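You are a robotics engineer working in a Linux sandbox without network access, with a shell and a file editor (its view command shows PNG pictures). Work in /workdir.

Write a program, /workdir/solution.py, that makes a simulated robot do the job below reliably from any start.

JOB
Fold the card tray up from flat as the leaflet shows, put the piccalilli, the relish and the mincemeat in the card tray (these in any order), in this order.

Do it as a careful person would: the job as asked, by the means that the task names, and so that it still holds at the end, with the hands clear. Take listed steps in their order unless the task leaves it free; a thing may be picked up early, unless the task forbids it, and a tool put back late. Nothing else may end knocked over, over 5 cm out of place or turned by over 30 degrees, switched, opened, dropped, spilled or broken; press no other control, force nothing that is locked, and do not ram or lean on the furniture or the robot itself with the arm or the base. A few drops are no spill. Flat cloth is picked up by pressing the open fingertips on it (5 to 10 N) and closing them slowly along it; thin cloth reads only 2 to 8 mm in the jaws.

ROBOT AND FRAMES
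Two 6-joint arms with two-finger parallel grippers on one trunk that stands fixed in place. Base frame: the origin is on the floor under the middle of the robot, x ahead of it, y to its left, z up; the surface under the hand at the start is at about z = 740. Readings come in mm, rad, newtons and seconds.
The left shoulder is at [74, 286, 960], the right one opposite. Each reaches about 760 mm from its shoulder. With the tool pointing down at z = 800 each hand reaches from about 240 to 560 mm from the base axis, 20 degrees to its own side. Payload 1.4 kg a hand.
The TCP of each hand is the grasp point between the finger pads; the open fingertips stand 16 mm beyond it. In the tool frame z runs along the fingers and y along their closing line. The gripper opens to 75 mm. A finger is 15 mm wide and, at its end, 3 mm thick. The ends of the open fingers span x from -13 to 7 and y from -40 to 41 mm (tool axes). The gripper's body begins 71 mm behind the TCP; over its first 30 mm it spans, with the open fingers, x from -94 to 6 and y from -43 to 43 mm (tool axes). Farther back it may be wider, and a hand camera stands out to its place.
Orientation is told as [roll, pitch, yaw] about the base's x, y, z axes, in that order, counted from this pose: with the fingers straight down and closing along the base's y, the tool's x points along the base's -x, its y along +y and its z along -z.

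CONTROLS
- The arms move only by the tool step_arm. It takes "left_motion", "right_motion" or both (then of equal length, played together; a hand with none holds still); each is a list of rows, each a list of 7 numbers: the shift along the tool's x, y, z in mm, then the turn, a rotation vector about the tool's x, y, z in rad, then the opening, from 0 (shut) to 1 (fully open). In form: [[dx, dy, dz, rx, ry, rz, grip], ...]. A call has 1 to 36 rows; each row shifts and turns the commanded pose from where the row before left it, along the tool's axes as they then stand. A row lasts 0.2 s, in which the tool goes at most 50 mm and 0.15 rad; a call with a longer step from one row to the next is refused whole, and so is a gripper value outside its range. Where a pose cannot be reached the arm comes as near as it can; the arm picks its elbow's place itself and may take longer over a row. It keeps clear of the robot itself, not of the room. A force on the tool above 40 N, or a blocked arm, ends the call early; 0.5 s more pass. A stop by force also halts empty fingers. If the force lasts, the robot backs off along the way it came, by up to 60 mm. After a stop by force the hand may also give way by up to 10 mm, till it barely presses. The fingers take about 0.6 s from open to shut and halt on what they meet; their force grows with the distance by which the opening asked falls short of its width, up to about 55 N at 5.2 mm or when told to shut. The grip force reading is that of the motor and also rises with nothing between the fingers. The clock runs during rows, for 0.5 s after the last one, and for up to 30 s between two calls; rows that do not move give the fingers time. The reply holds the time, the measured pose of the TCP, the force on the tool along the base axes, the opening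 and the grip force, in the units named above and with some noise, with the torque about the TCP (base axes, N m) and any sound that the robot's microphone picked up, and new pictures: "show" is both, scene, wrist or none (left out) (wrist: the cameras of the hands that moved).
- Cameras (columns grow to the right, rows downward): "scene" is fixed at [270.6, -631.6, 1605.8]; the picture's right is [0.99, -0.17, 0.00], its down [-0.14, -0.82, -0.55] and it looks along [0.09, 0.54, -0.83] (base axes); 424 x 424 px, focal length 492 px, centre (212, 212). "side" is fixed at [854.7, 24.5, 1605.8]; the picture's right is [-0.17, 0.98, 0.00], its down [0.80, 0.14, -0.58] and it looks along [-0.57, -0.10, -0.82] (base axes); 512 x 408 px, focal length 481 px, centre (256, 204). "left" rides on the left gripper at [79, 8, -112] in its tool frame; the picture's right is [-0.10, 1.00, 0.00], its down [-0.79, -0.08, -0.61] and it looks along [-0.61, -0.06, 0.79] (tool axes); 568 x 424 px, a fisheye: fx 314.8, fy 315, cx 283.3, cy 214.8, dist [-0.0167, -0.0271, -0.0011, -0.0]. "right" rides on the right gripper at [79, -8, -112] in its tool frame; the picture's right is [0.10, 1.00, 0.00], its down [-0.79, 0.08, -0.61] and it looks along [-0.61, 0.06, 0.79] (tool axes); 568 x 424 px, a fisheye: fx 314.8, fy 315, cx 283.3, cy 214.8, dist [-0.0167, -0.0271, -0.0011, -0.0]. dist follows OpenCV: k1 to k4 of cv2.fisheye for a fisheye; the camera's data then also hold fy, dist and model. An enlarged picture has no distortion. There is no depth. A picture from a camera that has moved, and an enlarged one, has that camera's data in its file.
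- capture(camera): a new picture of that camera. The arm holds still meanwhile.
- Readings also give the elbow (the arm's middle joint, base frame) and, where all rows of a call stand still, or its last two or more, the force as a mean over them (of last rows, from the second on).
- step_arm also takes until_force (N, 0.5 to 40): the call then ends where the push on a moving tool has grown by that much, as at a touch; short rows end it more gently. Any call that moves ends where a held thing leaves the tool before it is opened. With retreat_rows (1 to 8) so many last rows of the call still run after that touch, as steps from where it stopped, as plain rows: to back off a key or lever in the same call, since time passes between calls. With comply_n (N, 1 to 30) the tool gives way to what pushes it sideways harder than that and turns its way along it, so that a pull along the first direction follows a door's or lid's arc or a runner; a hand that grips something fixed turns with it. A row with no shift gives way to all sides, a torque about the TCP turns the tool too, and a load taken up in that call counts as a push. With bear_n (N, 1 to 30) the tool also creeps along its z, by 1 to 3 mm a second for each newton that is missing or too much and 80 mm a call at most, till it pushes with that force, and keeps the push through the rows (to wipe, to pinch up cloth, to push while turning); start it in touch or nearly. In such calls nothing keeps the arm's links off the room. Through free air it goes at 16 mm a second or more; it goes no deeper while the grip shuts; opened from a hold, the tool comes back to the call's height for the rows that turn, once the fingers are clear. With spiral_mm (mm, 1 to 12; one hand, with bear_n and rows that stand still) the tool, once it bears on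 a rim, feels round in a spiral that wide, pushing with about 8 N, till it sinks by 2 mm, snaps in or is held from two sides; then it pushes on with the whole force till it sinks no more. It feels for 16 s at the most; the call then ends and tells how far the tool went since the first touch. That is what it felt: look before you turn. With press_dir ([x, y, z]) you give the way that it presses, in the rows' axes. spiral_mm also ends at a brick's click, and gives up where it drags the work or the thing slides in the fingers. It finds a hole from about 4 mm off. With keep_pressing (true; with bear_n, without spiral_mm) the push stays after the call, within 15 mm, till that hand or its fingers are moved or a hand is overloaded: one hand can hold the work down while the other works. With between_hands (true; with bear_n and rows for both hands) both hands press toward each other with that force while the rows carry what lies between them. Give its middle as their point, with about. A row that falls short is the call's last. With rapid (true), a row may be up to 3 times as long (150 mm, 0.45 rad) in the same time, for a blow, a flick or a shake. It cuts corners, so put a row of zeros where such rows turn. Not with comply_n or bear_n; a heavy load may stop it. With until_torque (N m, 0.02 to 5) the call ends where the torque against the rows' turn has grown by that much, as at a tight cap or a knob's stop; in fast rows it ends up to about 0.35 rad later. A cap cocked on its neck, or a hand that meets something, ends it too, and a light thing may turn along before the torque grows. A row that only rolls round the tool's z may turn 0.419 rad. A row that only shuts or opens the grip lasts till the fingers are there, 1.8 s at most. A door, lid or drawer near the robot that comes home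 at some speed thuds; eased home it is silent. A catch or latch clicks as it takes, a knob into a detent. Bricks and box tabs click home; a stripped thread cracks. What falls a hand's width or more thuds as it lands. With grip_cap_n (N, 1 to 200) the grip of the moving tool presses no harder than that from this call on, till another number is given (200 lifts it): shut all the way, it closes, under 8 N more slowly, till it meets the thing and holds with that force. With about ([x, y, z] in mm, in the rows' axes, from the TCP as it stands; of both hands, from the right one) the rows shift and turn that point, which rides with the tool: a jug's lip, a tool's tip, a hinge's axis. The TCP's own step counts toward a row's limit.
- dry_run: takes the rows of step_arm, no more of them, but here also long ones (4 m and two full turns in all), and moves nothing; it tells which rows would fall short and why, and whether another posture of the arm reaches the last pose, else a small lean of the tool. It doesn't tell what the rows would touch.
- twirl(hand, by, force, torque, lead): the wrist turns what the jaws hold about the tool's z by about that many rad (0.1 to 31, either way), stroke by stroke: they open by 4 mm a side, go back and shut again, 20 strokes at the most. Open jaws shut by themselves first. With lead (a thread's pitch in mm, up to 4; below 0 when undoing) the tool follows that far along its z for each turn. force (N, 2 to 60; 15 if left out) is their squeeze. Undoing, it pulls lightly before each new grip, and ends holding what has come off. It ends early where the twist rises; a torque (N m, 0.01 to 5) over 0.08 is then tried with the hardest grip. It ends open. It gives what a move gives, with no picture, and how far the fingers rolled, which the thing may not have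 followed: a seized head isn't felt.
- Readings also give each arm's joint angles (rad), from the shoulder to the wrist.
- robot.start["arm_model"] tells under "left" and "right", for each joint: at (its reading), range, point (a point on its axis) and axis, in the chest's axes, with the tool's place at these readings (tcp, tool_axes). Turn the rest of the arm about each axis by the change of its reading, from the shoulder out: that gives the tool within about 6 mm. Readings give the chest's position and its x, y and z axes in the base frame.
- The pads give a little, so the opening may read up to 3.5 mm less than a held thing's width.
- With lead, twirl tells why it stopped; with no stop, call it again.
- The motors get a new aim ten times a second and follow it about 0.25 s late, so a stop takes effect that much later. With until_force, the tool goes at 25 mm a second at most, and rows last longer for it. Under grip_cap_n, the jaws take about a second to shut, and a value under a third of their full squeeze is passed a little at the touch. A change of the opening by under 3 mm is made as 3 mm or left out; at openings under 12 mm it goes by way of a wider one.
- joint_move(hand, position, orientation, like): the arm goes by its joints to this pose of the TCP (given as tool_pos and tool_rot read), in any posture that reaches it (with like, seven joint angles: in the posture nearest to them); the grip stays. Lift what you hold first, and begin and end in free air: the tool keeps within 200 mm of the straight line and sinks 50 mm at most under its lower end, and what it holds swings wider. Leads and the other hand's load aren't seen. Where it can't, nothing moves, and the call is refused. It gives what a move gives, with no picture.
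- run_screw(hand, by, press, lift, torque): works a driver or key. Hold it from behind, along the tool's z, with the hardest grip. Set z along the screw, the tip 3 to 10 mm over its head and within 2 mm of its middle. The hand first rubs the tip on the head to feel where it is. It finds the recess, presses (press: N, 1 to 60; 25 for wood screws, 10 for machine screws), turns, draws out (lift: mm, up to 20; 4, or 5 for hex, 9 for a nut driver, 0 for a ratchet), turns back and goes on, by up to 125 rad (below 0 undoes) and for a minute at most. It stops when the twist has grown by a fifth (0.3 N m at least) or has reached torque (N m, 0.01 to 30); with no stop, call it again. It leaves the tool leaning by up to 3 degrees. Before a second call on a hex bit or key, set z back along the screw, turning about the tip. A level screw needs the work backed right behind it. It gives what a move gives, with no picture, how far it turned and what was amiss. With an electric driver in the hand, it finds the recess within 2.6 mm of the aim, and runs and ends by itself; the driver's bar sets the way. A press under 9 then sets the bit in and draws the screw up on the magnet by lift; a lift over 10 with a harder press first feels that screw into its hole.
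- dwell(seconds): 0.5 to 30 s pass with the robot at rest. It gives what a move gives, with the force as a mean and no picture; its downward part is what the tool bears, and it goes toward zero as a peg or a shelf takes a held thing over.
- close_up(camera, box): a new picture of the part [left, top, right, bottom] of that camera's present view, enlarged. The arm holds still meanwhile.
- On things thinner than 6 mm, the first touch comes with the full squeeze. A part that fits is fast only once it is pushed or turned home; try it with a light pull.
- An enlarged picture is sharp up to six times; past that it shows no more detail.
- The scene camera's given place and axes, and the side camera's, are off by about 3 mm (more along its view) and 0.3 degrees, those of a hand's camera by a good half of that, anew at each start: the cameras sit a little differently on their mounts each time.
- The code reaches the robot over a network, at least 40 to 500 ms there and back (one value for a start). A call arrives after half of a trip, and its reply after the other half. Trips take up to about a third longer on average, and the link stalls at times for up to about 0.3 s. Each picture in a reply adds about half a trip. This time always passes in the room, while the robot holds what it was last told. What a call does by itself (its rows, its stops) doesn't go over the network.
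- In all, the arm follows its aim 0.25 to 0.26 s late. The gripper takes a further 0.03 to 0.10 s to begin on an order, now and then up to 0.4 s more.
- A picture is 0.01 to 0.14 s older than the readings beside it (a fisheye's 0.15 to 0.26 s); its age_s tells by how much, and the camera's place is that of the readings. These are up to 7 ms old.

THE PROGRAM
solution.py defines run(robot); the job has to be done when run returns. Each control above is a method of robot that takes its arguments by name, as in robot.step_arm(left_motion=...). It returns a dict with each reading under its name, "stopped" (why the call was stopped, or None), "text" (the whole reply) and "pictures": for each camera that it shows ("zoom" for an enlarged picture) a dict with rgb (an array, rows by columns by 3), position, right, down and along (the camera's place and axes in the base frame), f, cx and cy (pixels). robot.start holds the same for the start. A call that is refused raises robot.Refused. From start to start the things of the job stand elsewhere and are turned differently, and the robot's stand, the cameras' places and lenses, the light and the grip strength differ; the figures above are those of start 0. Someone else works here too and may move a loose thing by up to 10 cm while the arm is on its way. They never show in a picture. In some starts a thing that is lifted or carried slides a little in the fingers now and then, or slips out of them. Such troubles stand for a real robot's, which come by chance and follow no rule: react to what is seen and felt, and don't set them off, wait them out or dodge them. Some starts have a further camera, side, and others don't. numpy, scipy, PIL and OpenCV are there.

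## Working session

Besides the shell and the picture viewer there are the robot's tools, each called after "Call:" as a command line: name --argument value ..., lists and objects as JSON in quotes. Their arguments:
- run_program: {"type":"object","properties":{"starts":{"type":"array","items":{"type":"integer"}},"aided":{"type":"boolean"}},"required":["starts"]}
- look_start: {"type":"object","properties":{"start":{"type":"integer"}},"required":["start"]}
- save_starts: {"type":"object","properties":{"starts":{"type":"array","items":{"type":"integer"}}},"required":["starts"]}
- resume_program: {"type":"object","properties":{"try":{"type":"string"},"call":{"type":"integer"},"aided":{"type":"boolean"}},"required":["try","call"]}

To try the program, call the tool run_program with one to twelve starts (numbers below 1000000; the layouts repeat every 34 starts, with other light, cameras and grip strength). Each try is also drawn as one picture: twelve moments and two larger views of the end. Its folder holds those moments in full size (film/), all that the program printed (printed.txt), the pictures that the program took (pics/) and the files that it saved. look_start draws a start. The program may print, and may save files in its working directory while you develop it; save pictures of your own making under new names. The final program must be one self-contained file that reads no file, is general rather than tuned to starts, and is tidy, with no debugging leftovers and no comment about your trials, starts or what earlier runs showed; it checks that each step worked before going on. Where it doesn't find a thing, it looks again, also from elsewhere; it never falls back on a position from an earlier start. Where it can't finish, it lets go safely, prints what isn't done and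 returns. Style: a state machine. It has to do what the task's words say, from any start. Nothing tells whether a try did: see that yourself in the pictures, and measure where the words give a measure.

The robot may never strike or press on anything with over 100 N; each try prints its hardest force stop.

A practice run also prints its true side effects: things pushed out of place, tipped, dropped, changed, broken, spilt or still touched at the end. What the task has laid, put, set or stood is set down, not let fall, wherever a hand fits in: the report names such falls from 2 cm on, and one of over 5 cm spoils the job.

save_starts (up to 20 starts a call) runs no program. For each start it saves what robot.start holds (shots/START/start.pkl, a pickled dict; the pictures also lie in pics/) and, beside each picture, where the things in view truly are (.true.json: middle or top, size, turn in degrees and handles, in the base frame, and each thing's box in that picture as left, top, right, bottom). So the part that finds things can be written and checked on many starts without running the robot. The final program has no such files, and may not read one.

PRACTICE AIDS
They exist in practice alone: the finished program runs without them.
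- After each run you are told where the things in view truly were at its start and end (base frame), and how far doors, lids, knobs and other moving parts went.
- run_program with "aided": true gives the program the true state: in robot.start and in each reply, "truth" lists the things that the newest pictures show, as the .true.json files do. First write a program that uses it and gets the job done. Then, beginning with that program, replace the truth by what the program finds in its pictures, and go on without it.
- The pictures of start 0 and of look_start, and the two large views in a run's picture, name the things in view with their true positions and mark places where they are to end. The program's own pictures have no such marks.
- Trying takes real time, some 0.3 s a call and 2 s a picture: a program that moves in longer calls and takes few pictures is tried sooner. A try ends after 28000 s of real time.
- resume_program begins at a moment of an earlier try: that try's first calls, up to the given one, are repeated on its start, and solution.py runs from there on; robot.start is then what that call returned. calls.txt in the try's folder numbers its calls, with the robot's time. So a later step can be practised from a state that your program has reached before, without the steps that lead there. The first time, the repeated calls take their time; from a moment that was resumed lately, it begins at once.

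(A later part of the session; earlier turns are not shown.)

```bash
cd /workdir && cat tmp/build.sh && wc -l src/*.py
```

```text
#!/bin/bash
cd /workdir; cat src/*.py "$@" > solution.py; python3 -m py_compile solution.py
  109 src/10_head.py
  168 src/20_arm.py
  301 src/30_motion.py
  136 src/40_tray.py
  338 src/50_vision.py
  359 src/60_folding.py
  232 src/70_moving.py
  324 src/90_job.py
 1967 total
```

```bash
cd /workdir && cat src/10_head.py src/20_arm.py
```

```text
"""Folds a card tray up from its flat blank and stands three jars in it.

The hand cameras find the blank, whose known outline also calibrates the arms.
A state machine then looks at the tray, picks the next step from what it sees,
does that step and looks again.

Lengths are in mm, forces in N and angles in degrees, except joint angles (rad).
The tray's frame has its origin on the table under the middle of the base, x across
the tray away from the robot, y along it to the left and z up.  A long wall is
named by the sign of x (`side`), an end by the sign of y (`end`).
"""
import collections
import contextlib
import itertools
import re
from dataclasses import astuple, dataclass, field, replace

import cv2
import numpy as np
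from scipy import ndimage
from scipy.optimize import least_squares
from scipy.spatial.transform import Rotation

TABLE = 740.0
SIGNS = (1, -1)
HANDS = {1: "left", -1: "right"}


class Trouble(Exception):
    """A step cannot go on; the state machine lets go, looks and decides anew."""


# ---------------------------------------------------------------------- geometry

def vec(*values):
    return np.array(values, float)


def from_rotvec(v):
    return cv2.Rodrigues(np.asarray(v, float))[0]


def to_rotvec(matrix):
    return Rotation.from_matrix(matrix).as_rotvec()


def cos_sin(degrees):
    return vec(np.cos(np.radians(degrees)), np.sin(np.radians(degrees)))


def rot_x(degrees):
    c, s = cos_sin(degrees)
    return np.array([[1, 0, 0], [0, c, -s], [0, s, c]])


def rot_y(degrees):
    c, s = cos_sin(degrees)
    return np.array([[c, 0, s], [0, 1, 0], [-s, 0, c]])


def rot_z(degrees):
    c, s = cos_sin(degrees)
    return np.array([[c, -s, 0], [s, c, 0], [0, 0, 1]])


def tan(degrees):
    return np.tan(np.radians(degrees))


def norm(v):
    return np.linalg.norm(v, axis=-1)


def segment_gaps(a0, a1, b0, b1):
    """Distances between the segments a0-a1 and b0-b1."""
    u, v, w = a1 - a0, b1 - b0, a0 - b0
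    uu, uv, vv, uw, vw = ((p * q).sum(-1) for p, q in ((u, u), (u, v), (v, v), (u, w), (v, w)))
    s = np.clip((uv * vw - vv * uw) / (uu * vv - uv * uv + 1e-6), 0, 1)
    t = np.clip((uv * s + vw) / (vv + 1e-9), 0, 1)
    s = np.clip((uv * t - uw) / (uu + 1e-9), 0, 1)
    return norm(w + s[..., None] * u - t[..., None] * v)


@dataclass(frozen=True)
class Frame:
    """A frame that lies on the table, turned by `yaw` from the base frame."""
    x: float = 0.0
    y: float = 0.0
    yaw: float = 0.0

    @property
    def origin(self):
        return vec(self.x, self.y, TABLE)

    @property
    def axes(self):
        return rot_z(self.yaw)

    def to_base(self, points):
        return np.asarray(points, float) @ self.axes.T + self.origin

    def from_base(self, points):
        return (np.asarray(points, float) - self.origin) @ self.axes

    def toward(self, other, part):
        here, there = (vec(f.x, f.y, f.yaw) for f in (self, other))
        return Frame(*(here + (there - here) * part))


# -------------------------------------------------------------------------- arms

DOWN = np.diag([-1.0, 1.0, -1.0])       # fingers down, closing along y, camera toward the robot
TIP = vec(0, 0, 16)                     # between the fingertips, in the tool frame
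FULL = 75.0                             # widest opening
JOINT_LOW = vec(-2.58, -1.536, 0.035, -1.536, -1.536, -2.059)
JOINT_HIGH = vec(2.58, 2.059, 3.054, 1.536, 1.536, 2.059)
UPPER_ARM, FOREARM, WRIST, HAND = 264.0, vec(-60, 0, 245), 74.0, vec(44, 0, 166.3)
SERVO_STIFFNESS = vec(300, 380, 330, 10, 11, 8) * 1e3         # N mm / rad, seen by the motors
LINK_STIFFNESS = vec(1200, 1200, 1200, 100, 100, 100) * 1e3   # N mm / rad, not seen by them
JOINT_FRICTION = vec(1.5, 2, 1.5, 0.15, 0.15, 0.1) * 1e3      # N mm
FRICTION_WAYS = np.array(list(itertools.product(SIGNS, repeat=6)))
PLATFORM_FRONT, PLATFORM_TOP = 161.0, 870.0                   # the arms keep out of this block
MIDDLE_POSTURE = vec(0, 0.5, 1.4, np.pi - 1.9, 0, 0)          # here the TCP is where it is read

# Capsules round the arm: link, one end, other end, radius.
CAPSULES = np.array([
    [0, 0, 0, 0, 3, -3, 264, 48], [1, -42, 5, -30, -72, -2, 9, 86],
    [1, -63, -4, 59, -43, 2, 244, 29], [1, -67, -1, 244, -58, 2, 258, 46],
    [2, -73, 1, 51, -75, 1, 81, 30], [2, 0, 3, 1, -40, -14, 59, 16],
    [3, -53, 13, -202, -41, -6, -140, 26], [3, -99, -40, -81, -89, 45, -71, 11],
    [3, -18, -45, -79, -15, 49, -86, 10], [3, -100, 0, -56, -2, 7, 3, 9],
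    [3, -16, -10, -48, 16, 6, -1, 8], [3, 10, 1, -112, 92, 2, -123, 10]], float)

# Balls round the hand: x, y, z, radius.  A finger's y counts from its pad.
FINGER_BALLS = np.array([
    [1, 3, 12, 5], [1, 4, -8, 6], [-1, 8, -30, 9], [-4, 12, -52, 13], [-14, 3, -3, 5],
    [-28, 3, -16, 5], [-42, 4, -28, 6], [-62, 5, -44, 7], [-85, 6, -58, 8]], float)
BODY_BALLS = np.array([
    [-20, 30, -92, 24], [-20, -30, -92, 24], [-72, 30, -92, 24], [-72, -30, -92, 24],
    [-44, 0, -150, 40], [35, 0, -125, 14], [84, 0, -122, 22]], float)


def across(sign):
    """Fingers down and closing along x, with the camera toward that hand's own side."""
    return rot_z(-90 * sign) @ DOWN


def links(q, sign):
    """Origin and axes of the upper arm, the forearm, the wrist and the tool."""
    q = np.degrees(q)
    swing = rot_z(q[0])
    upper, fore, wrist = (swing @ rot_y(a) for a in np.cumsum(q[1:4]))
    tool = wrist @ rot_x(q[4]) @ rot_z(q[5])
    shoulder = vec(60, 300 * sign, 960) + 20 * swing[:, 0]
    elbow = shoulder + UPPER_ARM * upper[:, 2]
    pitch = elbow + fore @ FOREARM
    tcp = pitch + WRIST * wrist[:, 2] + tool @ HAND
    return (shoulder, upper), (elbow, fore), (pitch, wrist), (tcp, tool)


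def forward(q, sign):
    return links(q, sign)[3]


def inverse(position, axes, sign):
    """Joint angles for a pose of the tool, and the mm of reach that are left there."""
    w = position - axes @ HAND - vec(60, 300 * sign, 960)
    swing = np.arctan2(w[1], w[0])
    m = rot_z(-np.degrees(swing)) @ axes
    pitch = np.arctan2(m[0, 2], m[2, 2]) % (2 * np.pi)
    out = np.hypot(w[0], w[1]) - 20 - WRIST * np.sin(pitch)
    up = w[2] - WRIST * np.cos(pitch)
    span, fore, crook = np.hypot(out, up), norm(FOREARM), np.arctan2(-FOREARM[0], FOREARM[2])
    elbow = np.arccos(np.clip((span**2 - UPPER_ARM**2 - fore**2) / (2 * UPPER_ARM * fore), -1, 1))
    lift = np.arctan2(out, up) - np.arctan2(fore * np.sin(elbow), UPPER_ARM + fore * np.cos(elbow))
    q = vec(swing, lift, elbow + crook, pitch - lift - elbow - crook,
            np.arcsin(np.clip(-m[1, 2], -1, 1)), np.arctan2(m[1, 0], m[1, 1]))
    return q, UPPER_ARM + fore - span


def jacobian(q, sign):
    (shoulder, upper), (elbow, _), (pitch, wrist), (tcp, tool) = links(q, sign)
    yaw = pitch + WRIST * wrist[:, 2]
    points = np.array([vec(60, 300 * sign, 0), shoulder, elbow, pitch, yaw, yaw])
    axes = np.array([vec(0, 0, 1), upper[:, 1], upper[:, 1], upper[:, 1], wrist[:, 0], tool[:, 2]])
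    return np.vstack([np.cross(axes, tcp - points).T, axes.T])


def loudest_reading(q, sign, force):
    """The most that the joints' friction can make of a force in the reading; it grows as an arm stretches."""
    per_torque = np.linalg.pinv(jacobian(q, sign).T)[:3]
    return norm(force + (FRICTION_WAYS * JOINT_FRICTION) @ per_torque.T).max()


def capsule_ends(q, sign):
    frames = links(q, sign)
    origins = np.array([frames[int(k)][0] for k in CAPSULES[:, 0]])
    axes = np.array([frames[int(k)][1] for k in CAPSULES[:, 0]])
    return [origins + np.einsum("cij,cj->ci", axes, CAPSULES[:, k:k + 3]) for k in (1, 4)]


def gap_between_arms(q_left, q_right):
    (a0, a1), (b0, b1) = capsule_ends(q_left, 1), capsule_ends(q_right, -1)
    gaps = segment_gaps(a0[:, None], a1[:, None], b0[None], b1[None])
    return (gaps - CAPSULES[:, 7][:, None] - CAPSULES[:, 7][None]).min()


def gap_to_platform(q, sign):
    a, b = (ends[3:] for ends in capsule_ends(q, sign))
    p = a + (b - a) * np.linspace(0, 1, 6)[:, None, None]
    gaps = np.hypot(np.maximum(p[..., 0] - PLATFORM_FRONT + 25, 0),
                    np.maximum(p[..., 2] - PLATFORM_TOP + 25, 0))
    return (gaps - CAPSULES[3:, 7] - 25).min()


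def hand_balls(position, axes, opening):
    """Centres and radii of the balls round a hand whose TCP is at `position`."""
    finger = FINGER_BALLS + vec(0, opening / 2, 0, 0)
    balls = np.vstack([finger, finger * vec(1, -1, 1, 1), BODY_BALLS])
    return position + balls[:, :3] @ axes.T, balls[:, 3]


def wrist_balls(position, axes, sign):
    """Centres and radii of the balls round the wrist's housings."""
    ends = capsule_ends(inverse(position, axes, sign)[0], sign)
    return np.vstack([end[3:6] for end in ends]), np.tile(CAPSULES[3:6, 7], 2)


def read_pose(reply, sign):
    hand = HANDS[sign]
    turn = Rotation.from_euler("xyz", reply[hand + "_tool_rot"]).as_matrix()
    return vec(*reply[hand + "_tool_pos"]), turn @ DOWN


@dataclass
class Calibration:
    """How an arm truly differs from its readings."""
    sign: int
    values: np.ndarray = field(default_factory=lambda: np.zeros(15))
    tip_lift: float = 0.0

    # Likely size of the values: joint zeros, shift of the base, shift and turn of the camera.
    SPREAD = vec(.015, .02, .02, .08, .04, .03, 20, 10, 10, 2, 2, 3, .004, .004, .004)

    def true_pose(self, q):
        position, axes = forward(q + self.values[:6], self.sign)
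        return position + self.values[6:9] + vec(0, 0, self.tip_lift), axes

    def joints(self, position, axes):
        """The joint readings at a true pose, and the mm of reach that are left."""
        q, spare = inverse(position - self.values[6:9] - vec(0, 0, self.tip_lift), axes, self.sign)
        return q - self.values[:6], spare

    def limits(self):
        """The least and the greatest readings.  A true joint has to keep off its stops, too."""
        zeros = self.values[:6]
        return JOINT_LOW + np.maximum(0, 0.03 - zeros), JOINT_HIGH - np.maximum(0, 0.03 + zeros)

    def slack(self, position, axes):
        """About how many mm the true arm keeps from full stretch and its stops, where it is inexact."""
        (q, spare), zeros = self.joints(position, axes), self.values[:6]
        position, axes = forward(q + zeros, self.sign)
        shift = forward(MIDDLE_POSTURE, self.sign)[0] - forward(MIDDLE_POSTURE + zeros, self.sign)[0]
        q, true_spare = inverse(position + shift, axes, self.sign)
        return min(spare - 8, true_spare, 200 * (q - JOINT_LOW).min(), 200 * (JOINT_HIGH - q).min())

    def camera(self, q):
        """Place of the hand's camera, and its right, down and along as columns."""
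        position, axes = self.true_pose(q)
        s = self.sign
        mount = Rotation.from_matrix([[-0.0975 * s, -0.7867, -0.6096],
                                      [0.9952, -0.077 * s, -0.0597 * s],
                                      [0, -0.6125, 0.7904]]).as_matrix()
        place = position - vec(0, 0, self.tip_lift) + axes @ (vec(79, 8 * s, -112) + self.values[9:12])
        return place, axes @ from_rotvec(self.values[12:15]) @ mount
```

```bash
cd /workdir && cat src/30_motion.py src/40_tray.py
```

```text
# ------------------------------------------------------------------------ motion

ROWS_PER_CALL = 36


@dataclass
class Way:
    """A waypoint: the tool point `tip` is at `at`, with the tool's axes `axes`.

    The joints are soft, so a force or torque that the tip is to exert is turned
    into a command that lies beyond the pose.  What is None stays as it was,
    except that a waypoint without `force` and `torque` exerts none.
    """
    at: tuple = None
    axes: np.ndarray = None
    opening: float = None
    rows: int = 1
    tip: np.ndarray = None
    force: tuple = None
    torque: tuple = None
    keep: bool = False


def wait(rows=2, opening=None):
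    """Rows in which the pose and the push stay as they are."""
    return Way(opening=opening, rows=rows, keep=True)


@dataclass
class Aim:
    """What an arm is told in one row: true pose, push, opening, and the pose to command."""
    position: np.ndarray
    axes: np.ndarray
    wrench: np.ndarray
    opening: float
    tip: np.ndarray
    command: tuple = None


class Arms:
    """Moves both arms along waypoints that are given in a frame on the table."""

    def __init__(self, robot):
        self.robot = robot
        self.reply = robot.start
        self.frame = Frame()
        self.calibration = {s: Calibration(s) for s in SIGNS}
        self.aim = {}
        self.clicks = 0             # heard since an end was rolled
        self.surroundings = None
        for sign in SIGNS:
            self.take_command(sign, read_pose(self.reply, sign), self.width(sign))

    # ---- readings

    def width(self, sign):
        return min(FULL, self.reply[HANDS[sign] + "_width"])

    def joints(self, sign):
        return inverse(*read_pose(self.reply, sign), sign)[0]

    def motor_torques(self, sign):
        hand = HANDS[sign]
        wrench = np.r_[self.reply[hand + "_wrist_force"], 1e3 * vec(*self.reply[hand + "_wrist_torque"])]
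        return -jacobian(self.joints(sign), sign).T @ wrench

    def force(self, sign):
        """The force that the tip exerts, in the frame's axes."""
        jac = jacobian(self.joints(sign), sign)
        lever = read_pose(self.reply, sign)[1] @ self.aim[sign].tip
        per_newton = jac[:3].T + jac[3:].T @ np.cross(lever, np.eye(3)).T
        force = np.linalg.lstsq(per_newton / JOINT_FRICTION[:, None],
                                self.motor_torques(sign) / JOINT_FRICTION, rcond=None)[0]
        return force @ self.frame.axes

    def where(self, sign):
        """Where the last waypoint's tip truly is, in the frame."""
        q = self.joints(sign) - self.motor_torques(sign) / LINK_STIFFNESS
        position, axes = self.calibration[sign].true_pose(q)
        return self.frame.from_base(position + axes @ self.aim[sign].tip)

    # ---- planning

    def take_command(self, sign, command, opening):
        """Go on from a commanded pose, with no push."""
        position, axes = self.calibration[sign].true_pose(inverse(*command, sign)[0])
        self.aim[sign] = Aim(position, axes, np.zeros(6), opening, TIP, command)

    def recalibrated(self):
        for sign, aim in list(self.aim.items()):
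            self.take_command(sign, aim.command, aim.opening)

    def resolve(self, way, last):
        """The aim at the end of a waypoint."""
        tip = last.tip if way.keep else TIP if way.tip is None else way.tip
        axes = last.axes if way.axes is None else self.frame.axes @ way.axes
        point = last.position + last.axes @ tip if way.at is None else self.frame.to_base(way.at)
        wrench = last.wrench
        if not way.keep:
            force, torque = (self.frame.axes @ vec(*(v or (0, 0, 0))) for v in (way.force, way.torque))
            wrench = np.r_[force, np.cross(axes @ tip, force) + torque]
        opening = last.opening if way.opening is None else way.opening
        return Aim(point - axes @ tip, axes, wrench, opening, tip)

    def commanded_joints(self, sign, aim):
        """Joint angles to command for an aim, and the room (about mm) left to their limits."""
        q, spare = self.calibration[sign].joints(aim.position, aim.axes)
        if aim.wrench.any():
            q = q + jacobian(q, sign).T @ aim.wrench * (1 / SERVO_STIFFNESS + 1 / LINK_STIFFNESS)
        low, high = self.calibration[sign].limits()
        return q, min(3 * spare + 6, 200 * (q - low).min(), 200 * (high - q).min())

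    def room(self, sign, ways):
        """The least room of an arm at these waypoints: to its limits, a force stop and what is about."""
        aim, least = self.aim[sign], np.inf
        for way in ways:
            aim = self.resolve(way, aim)
            q, room = self.commanded_joints(sign, aim)
            least = min(least, room, gap_to_platform(q, sign))
            if aim.wrench.any():
                resting = self.calibration[sign].joints(aim.position, aim.axes)[0]
                least = min(least, max(0, 52 - loudest_reading(resting, sign, aim.wrench[:3])))
            if self.surroundings:
                centres, radii = map(np.concatenate, zip(hand_balls(aim.position, aim.axes, aim.opening),
                                                         wrist_balls(aim.position, aim.axes, sign)))
                least = min(least, (self.surroundings.clearance(centres) - radii).min() - 10)
        return least

    def roomiest(self, options, build, enough=14):
        """The first option whose waypoints {hand: ways} have enough room, else the roomiest."""
        best, most = None, -np.inf
        for option in options:
            room = min(self.room(sign, ways) for sign, ways in build(option).items())
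            if room >= enough:
                return option
            if room > most:
                best, most = option, room
        return best

    def meets_body(self, sign, ways):
        """Whether, by the robot's own check, an arm would meet its body on the way along these waypoints."""
        aim, rows = self.aim[sign], []
        position, axes = aim.command
        for way in ways:
            aim = self.resolve(way, aim)
            goal, turned = forward(self.commanded_joints(sign, aim)[0], sign)
            rows.append(np.r_[(goal - position) @ axes, to_rotvec(axes.T @ turned), 1].tolist())
            position, axes = goal, turned
        try:
            return "body" in self.robot.dry_run(**{HANDS[sign] + "_motion": rows})["text"]
        except self.robot.Refused:
            return True

    def interpolate(self, sign, ways):
        """One aim for each row."""
        last, aims = self.aim[sign], []
        low, high = self.calibration[sign].limits()
        for way in ways:
            end = self.resolve(way, last)
            start, stop = (a.position + a.axes @ end.tip for a in (last, end))
            turn = to_rotvec(last.axes.T @ end.axes)
            q, room = self.commanded_joints(sign, end)
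            if room < min(-12, self.commanded_joints(sign, last)[1] - 2):
                raise Trouble(f"a pose is out of the {HANDS[sign]} arm's reach")
            command = forward(q, sign)
            rows = int(np.ceil(max(way.rows, norm(command[0] - last.command[0]) / 30, norm(stop - start) / 30,
                                   norm(to_rotvec(last.command[1].T @ command[1])) / 0.11)))
            for part in np.arange(1, rows + 1) / rows:
                axes = last.axes @ from_rotvec(turn * part)
                aim = Aim(start + (stop - start) * part - axes @ end.tip, axes,
                          last.wrench + (end.wrench - last.wrench) * part,
                          last.opening + (end.opening - last.opening) * part, end.tip)
                q = np.clip(self.commanded_joints(sign, aim)[0], low + 0.01, high - 0.01)
                aim.command = forward(q, sign)
                aims.append(aim)
            last = aims[-1]
        return aims

    def as_rows(self, sign, aims):
        (position, axes), rows = self.aim[sign].command, []
        for aim in aims:
            shift, turn = (aim.command[0] - position) @ axes, to_rotvec(axes.T @ aim.command[1])
            shift, turn = shift / max(1, norm(shift) / 49), turn / max(1, norm(turn) / 0.149)
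            position, axes = position + axes @ shift, axes @ from_rotvec(turn)
            aim.command = position, axes
            rows.append([*map(float, shift), *map(float, turn), float(np.clip(aim.opening / FULL, 0, 1))])
        return rows

    # ---- moving

    def call(self, control, **arguments):
        """Use a control that moves, and keep its readings and the clicks that were heard."""
        try:
            self.reply = getattr(self.robot, control)(**arguments)
        except self.robot.Refused as refusal:
            raise Trouble(f"a move was refused: {refusal}") from refusal
        self.clicks += sum(heard.count("click") for heard in re.findall(r"heard: (.*)", self.reply["text"]))

    def resync(self):
        """A stop resets the commanded poses to about where the arms are."""
        for sign in SIGNS:
            self.take_command(sign, read_pose(self.reply, sign), self.aim[sign].opening)

    def anchor(self):
        """In free air, give the commanded poses outright: stops and long chains of rows put them off."""
        for sign in SIGNS:
            hand, (position, axes) = HANDS[sign], self.aim[sign].command
            turn = Rotation.from_matrix(axes @ DOWN).as_euler("xyz")
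            with contextlib.suppress(Trouble):
                self.call("joint_move", hand=hand, position=position.tolist(), orientation=turn.tolist(),
                          like=list(self.reply[hand + "_joint angles"]))

    def dwell(self, seconds):
        self.call("dwell", seconds=seconds)

    def move(self, ways, carrying=False):
        """Play the waypoints {hand: ways} together.

        The robot stops where a grip slackens.  On card that is part of the work, and the
        move goes on from that row; when `carrying` it raises Trouble, as does any other stop.
        """
        plan = {sign: self.interpolate(sign, w) for sign, w in ways.items()}
        length = max(map(len, plan.values()))
        for sign in SIGNS:
            aims = plan.setdefault(sign, [self.aim[sign]])
            aims += aims[-1:] * (length - len(aims))
        done = slackened = 0
        while done < length:
            batch = {s: [replace(a) for a in aims[done:done + ROWS_PER_CALL]] for s, aims in plan.items()}
            self.call("step_arm", **{HANDS[s] + "_motion": self.as_rows(s, batch[s]) for s in batch})
            stopped, fell_short = self.reply["stopped"], "out of reach" in self.reply["text"]
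            row = re.search(r"row (\d+)", stopped or "")
            played = min(int(row[1]) if row else ROWS_PER_CALL, length - done)
            for sign, aims in batch.items():
                self.aim[sign] = aims[played - 1]
            done += played
            if stopped or fell_short:
                self.resync()
                if fell_short or carrying or "left the tool" not in stopped or slackened > 8:
                    raise Trouble(stopped or "a move fell short")
                done, slackened = done - 1, slackened + 1

    def attempt(self, ways):
        """Like move, but gives False in place of Trouble."""
        try:
            self.move(ways)
        except Trouble:
            return False
        return True

    def land(self, ways, push=9):
        """Set fingertips down {hand: way} by a move straight down; gives where they came to rest."""
        depth = dict.fromkeys(ways, 9)

        def at(sign, height, rows):
            return replace(ways[sign], at=vec(*ways[sign].at) + vec(0, 0, height), rows=rows)

        self.move({s: [at(s, 35, 1), at(s, 10, 2), at(s, -depth[s], 4), wait()] for s in ways})
        for _ in range(4):
            loose = [s for s in ways if -self.force(s)[2] < push]
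            if not loose:
                break
            for sign in loose:
                depth[sign] += 3
            self.move({s: [at(s, -depth[s], 2), wait(1)] for s in loose})
        return {sign: self.where(sign) for sign in ways}

    def picture(self, sign):
        picture = self.robot.capture(camera=HANDS[sign])["pictures"][HANDS[sign]]
        return View(picture, self.joints(sign), self.calibration[sign])


class Rehearsal(Arms):
    """Goes through steps without moving, and keeps the least room that the arms would have in them."""

    def __init__(self, arms, frame):
        super().__init__(arms.robot)
        self.calibration, self.surroundings, self.frame = arms.calibration, arms.surroundings, frame
        self.aim = {s: self.resolve(Way((0, s * 220, 140), DOWN), self.aim[s]) for s in SIGNS}
        self.least = np.inf

    def width(self, sign):
        return CARD

    def force(self, sign):
        return vec(0, 0, -np.inf)

    def where(self, sign):
        aim = self.aim[sign]
        return np.maximum(self.frame.from_base(aim.position + aim.axes @ aim.tip), vec(-np.inf, -np.inf, 0))

    def dwell(self, seconds):
        pass

    def move(self, ways, carrying=False):
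        for sign, path in ways.items():
            self.least = min(self.least, self.room(sign, path))
            for way in path:
                self.aim[sign] = self.resolve(way, self.aim[sign])


# -------------------------------------------------------------------------- tray

CARD = 3.0                                  # thickness; the hinges lie in its middle
HALF_WIDTH, HALF_LENGTH = 56.5, 113.3       # of the base
WALL_HEIGHT, WALL_END = 48.5, 110.0         # of a long wall; the ears hinge on its ends
OUTER, TOP, INNER = 48.0, 6.8, 46.1         # the three panels of an end
TABS = 2                                    # on the edge of each end's last panel
BLANK_WIDTH = HALF_WIDTH + WALL_HEIGHT      # half sizes of the flat blank
BLANK_LENGTH = HALF_LENGTH + OUTER + TOP + INNER
JAR_RADIUS, JAR_HEIGHT, LABEL_RADIUS = 26.0, 70.0, 17.0


def box(a0, a1, b0, b1):
    return [(a0, b0), (a1, b0), (a1, b1), (a0, b1)]


def sample_outline(corners, step=5.0):
    """Points along a counter-clockwise outline, and the outward normals there."""
    points, normals = [], []
    for a, b in zip(np.array(corners, float), np.roll(corners, -1, 0)):
        length = norm(b - a)
        along = (b - a) / length
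        for t in np.linspace(2.5, length - 2.5, int(length / step)):
            points.append(a + t * along)
            normals.append((along[1], -along[0]))
    return np.array(points), np.array(normals)


def split_outline(corners, step=30.0):
    """The outline with its long sides split, as a fisheye bends them."""
    sides = zip(np.array(corners, float), np.roll(corners, -1, 0))
    return np.vstack([np.linspace(a, b, int(norm(b - a) / step) + 1, endpoint=False) for a, b in sides])


EAR_SHAPE = [(3.5, 0), (46, 0), (44.5, 27), (30.5, 52), (7.5, 52), (3.5, 48)]
END_SHAPES = [box(-58.3, 58.3, 0, OUTER), box(-54, 54, 0, TOP),
              [(-54, 0), (54, 0), (51.3, INNER), (-51.3, INNER)]]
SHAPES = ([box(-HALF_WIDTH, HALF_WIDTH, -HALF_LENGTH, HALF_LENGTH)]
          + [box(0, WALL_HEIGHT, -WALL_END, WALL_END), EAR_SHAPE, EAR_SHAPE] * 2 + END_SHAPES * 2)
OUTLINES = [split_outline(shape) for shape in SHAPES]


def edge_samples():
    """Panel, place and normal of points on the panels' edges, leaving out the tabs."""
    rows = []
    for panel, shape in enumerate(SHAPES):
        for point, normal in zip(*sample_outline(shape)):
            if not (shape is END_SHAPES[2] and normal[1] > 0.9 and 18 < abs(point[0]) < 42):
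                rows.append([panel, *point, *normal])
    rows = np.array(rows)
    return rows[:, 0].astype(int), rows[:, 1:3], rows[:, 3:5]


EDGE_PANELS, EDGE_POINTS, EDGE_NORMALS = edge_samples()

# A tray is told by 15 numbers: x, y and yaw of its frame, and its hinges (0 flat, 90 folded).
POSE = [0, 1, 2]
WALL = {1: 3, -1: 4}
EAR = {(1, 1): 5, (1, -1): 6, (-1, 1): 7, (-1, -1): 8}      # by end and side
CHAIN = {1: [9, 10, 11], -1: [12, 13, 14]}                  # outer, top and inner hinge


class Tray:
    def __init__(self, values):
        self.values = np.array(values, float)

    @classmethod
    def flat(cls, frame):
        return cls([frame.x, frame.y, frame.yaw] + [0] * 12)

    @property
    def frame(self):
        return Frame(*self.values[POSE])

    def wall(self, side):
        return self.values[WALL[side]]

    def ear(self, end, side):
        return self.values[EAR[end, side]]

    def outer(self, end):
        return self.values[CHAIN[end][0]]

    def flap(self, end):
        """Angle between the table and the last panel of an end."""
        return self.values[CHAIN[end]].sum()

    def but(self, index, value):
        values = self.values.copy()
        values[index] = value
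        return Tray(values)

    def at(self, frame):
        return self.but(POSE, astuple(frame))

    def panels(self):
        """For each panel: its origin, its two axes and the normal of its inner face."""
        x, y, z = np.eye(3)
        panels = [(z * CARD / 2, x, y, z)]
        for side in SIGNS:
            c, s = cos_sin(self.wall(side))
            hinge = vec(side * HALF_WIDTH, 0, CARD / 2)
            up, inward = side * c * x + s * z, c * z - side * s * x
            panels.append((hinge, up, y, inward))
            for end in SIGNS:
                c, s = cos_sin(self.ear(end, side))
                root = hinge + end * WALL_END * y
                panels.append((root, up, end * c * y + s * inward, c * inward - end * s * y))
        for end in SIGNS:
            hinge = vec(0, end * HALF_LENGTH, CARD / 2)
            for length, angle in zip((OUTER, TOP, INNER), np.cumsum(self.values[CHAIN[end]])):
                c, s = cos_sin(angle)
                panels.append((hinge, x, end * c * y + s * z, c * z - end * s * y))
                hinge = hinge + length * panels[-1][2]
        panels = np.array(panels) @ self.frame.axes.T
        panels[:, 0] += self.frame.origin
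        return panels

    def faces(self, eye):
        """The panels as they are seen from `eye`: each by the face that looks that way."""
        panels = self.panels()
        facing = np.sign(((eye - panels[:, 0]) * panels[:, 3]).sum(1))
        panels[:, 0] += facing[:, None] * panels[:, 3] * CARD / 2
        return panels

    def edges(self, eye):
        """The edge samples in the base frame, and their outward normals."""
        faces = self.faces(eye)[EDGE_PANELS]
        span = faces[:, 1:3]
        return (faces[:, 0] + np.einsum("nk,nki->ni", EDGE_POINTS, span),
                np.einsum("nk,nki->ni", EDGE_NORMALS, span))

    def polygons(self, eye):
        return [face[0] + outline @ face[1:3] for face, outline in zip(self.faces(eye), OUTLINES)]
```

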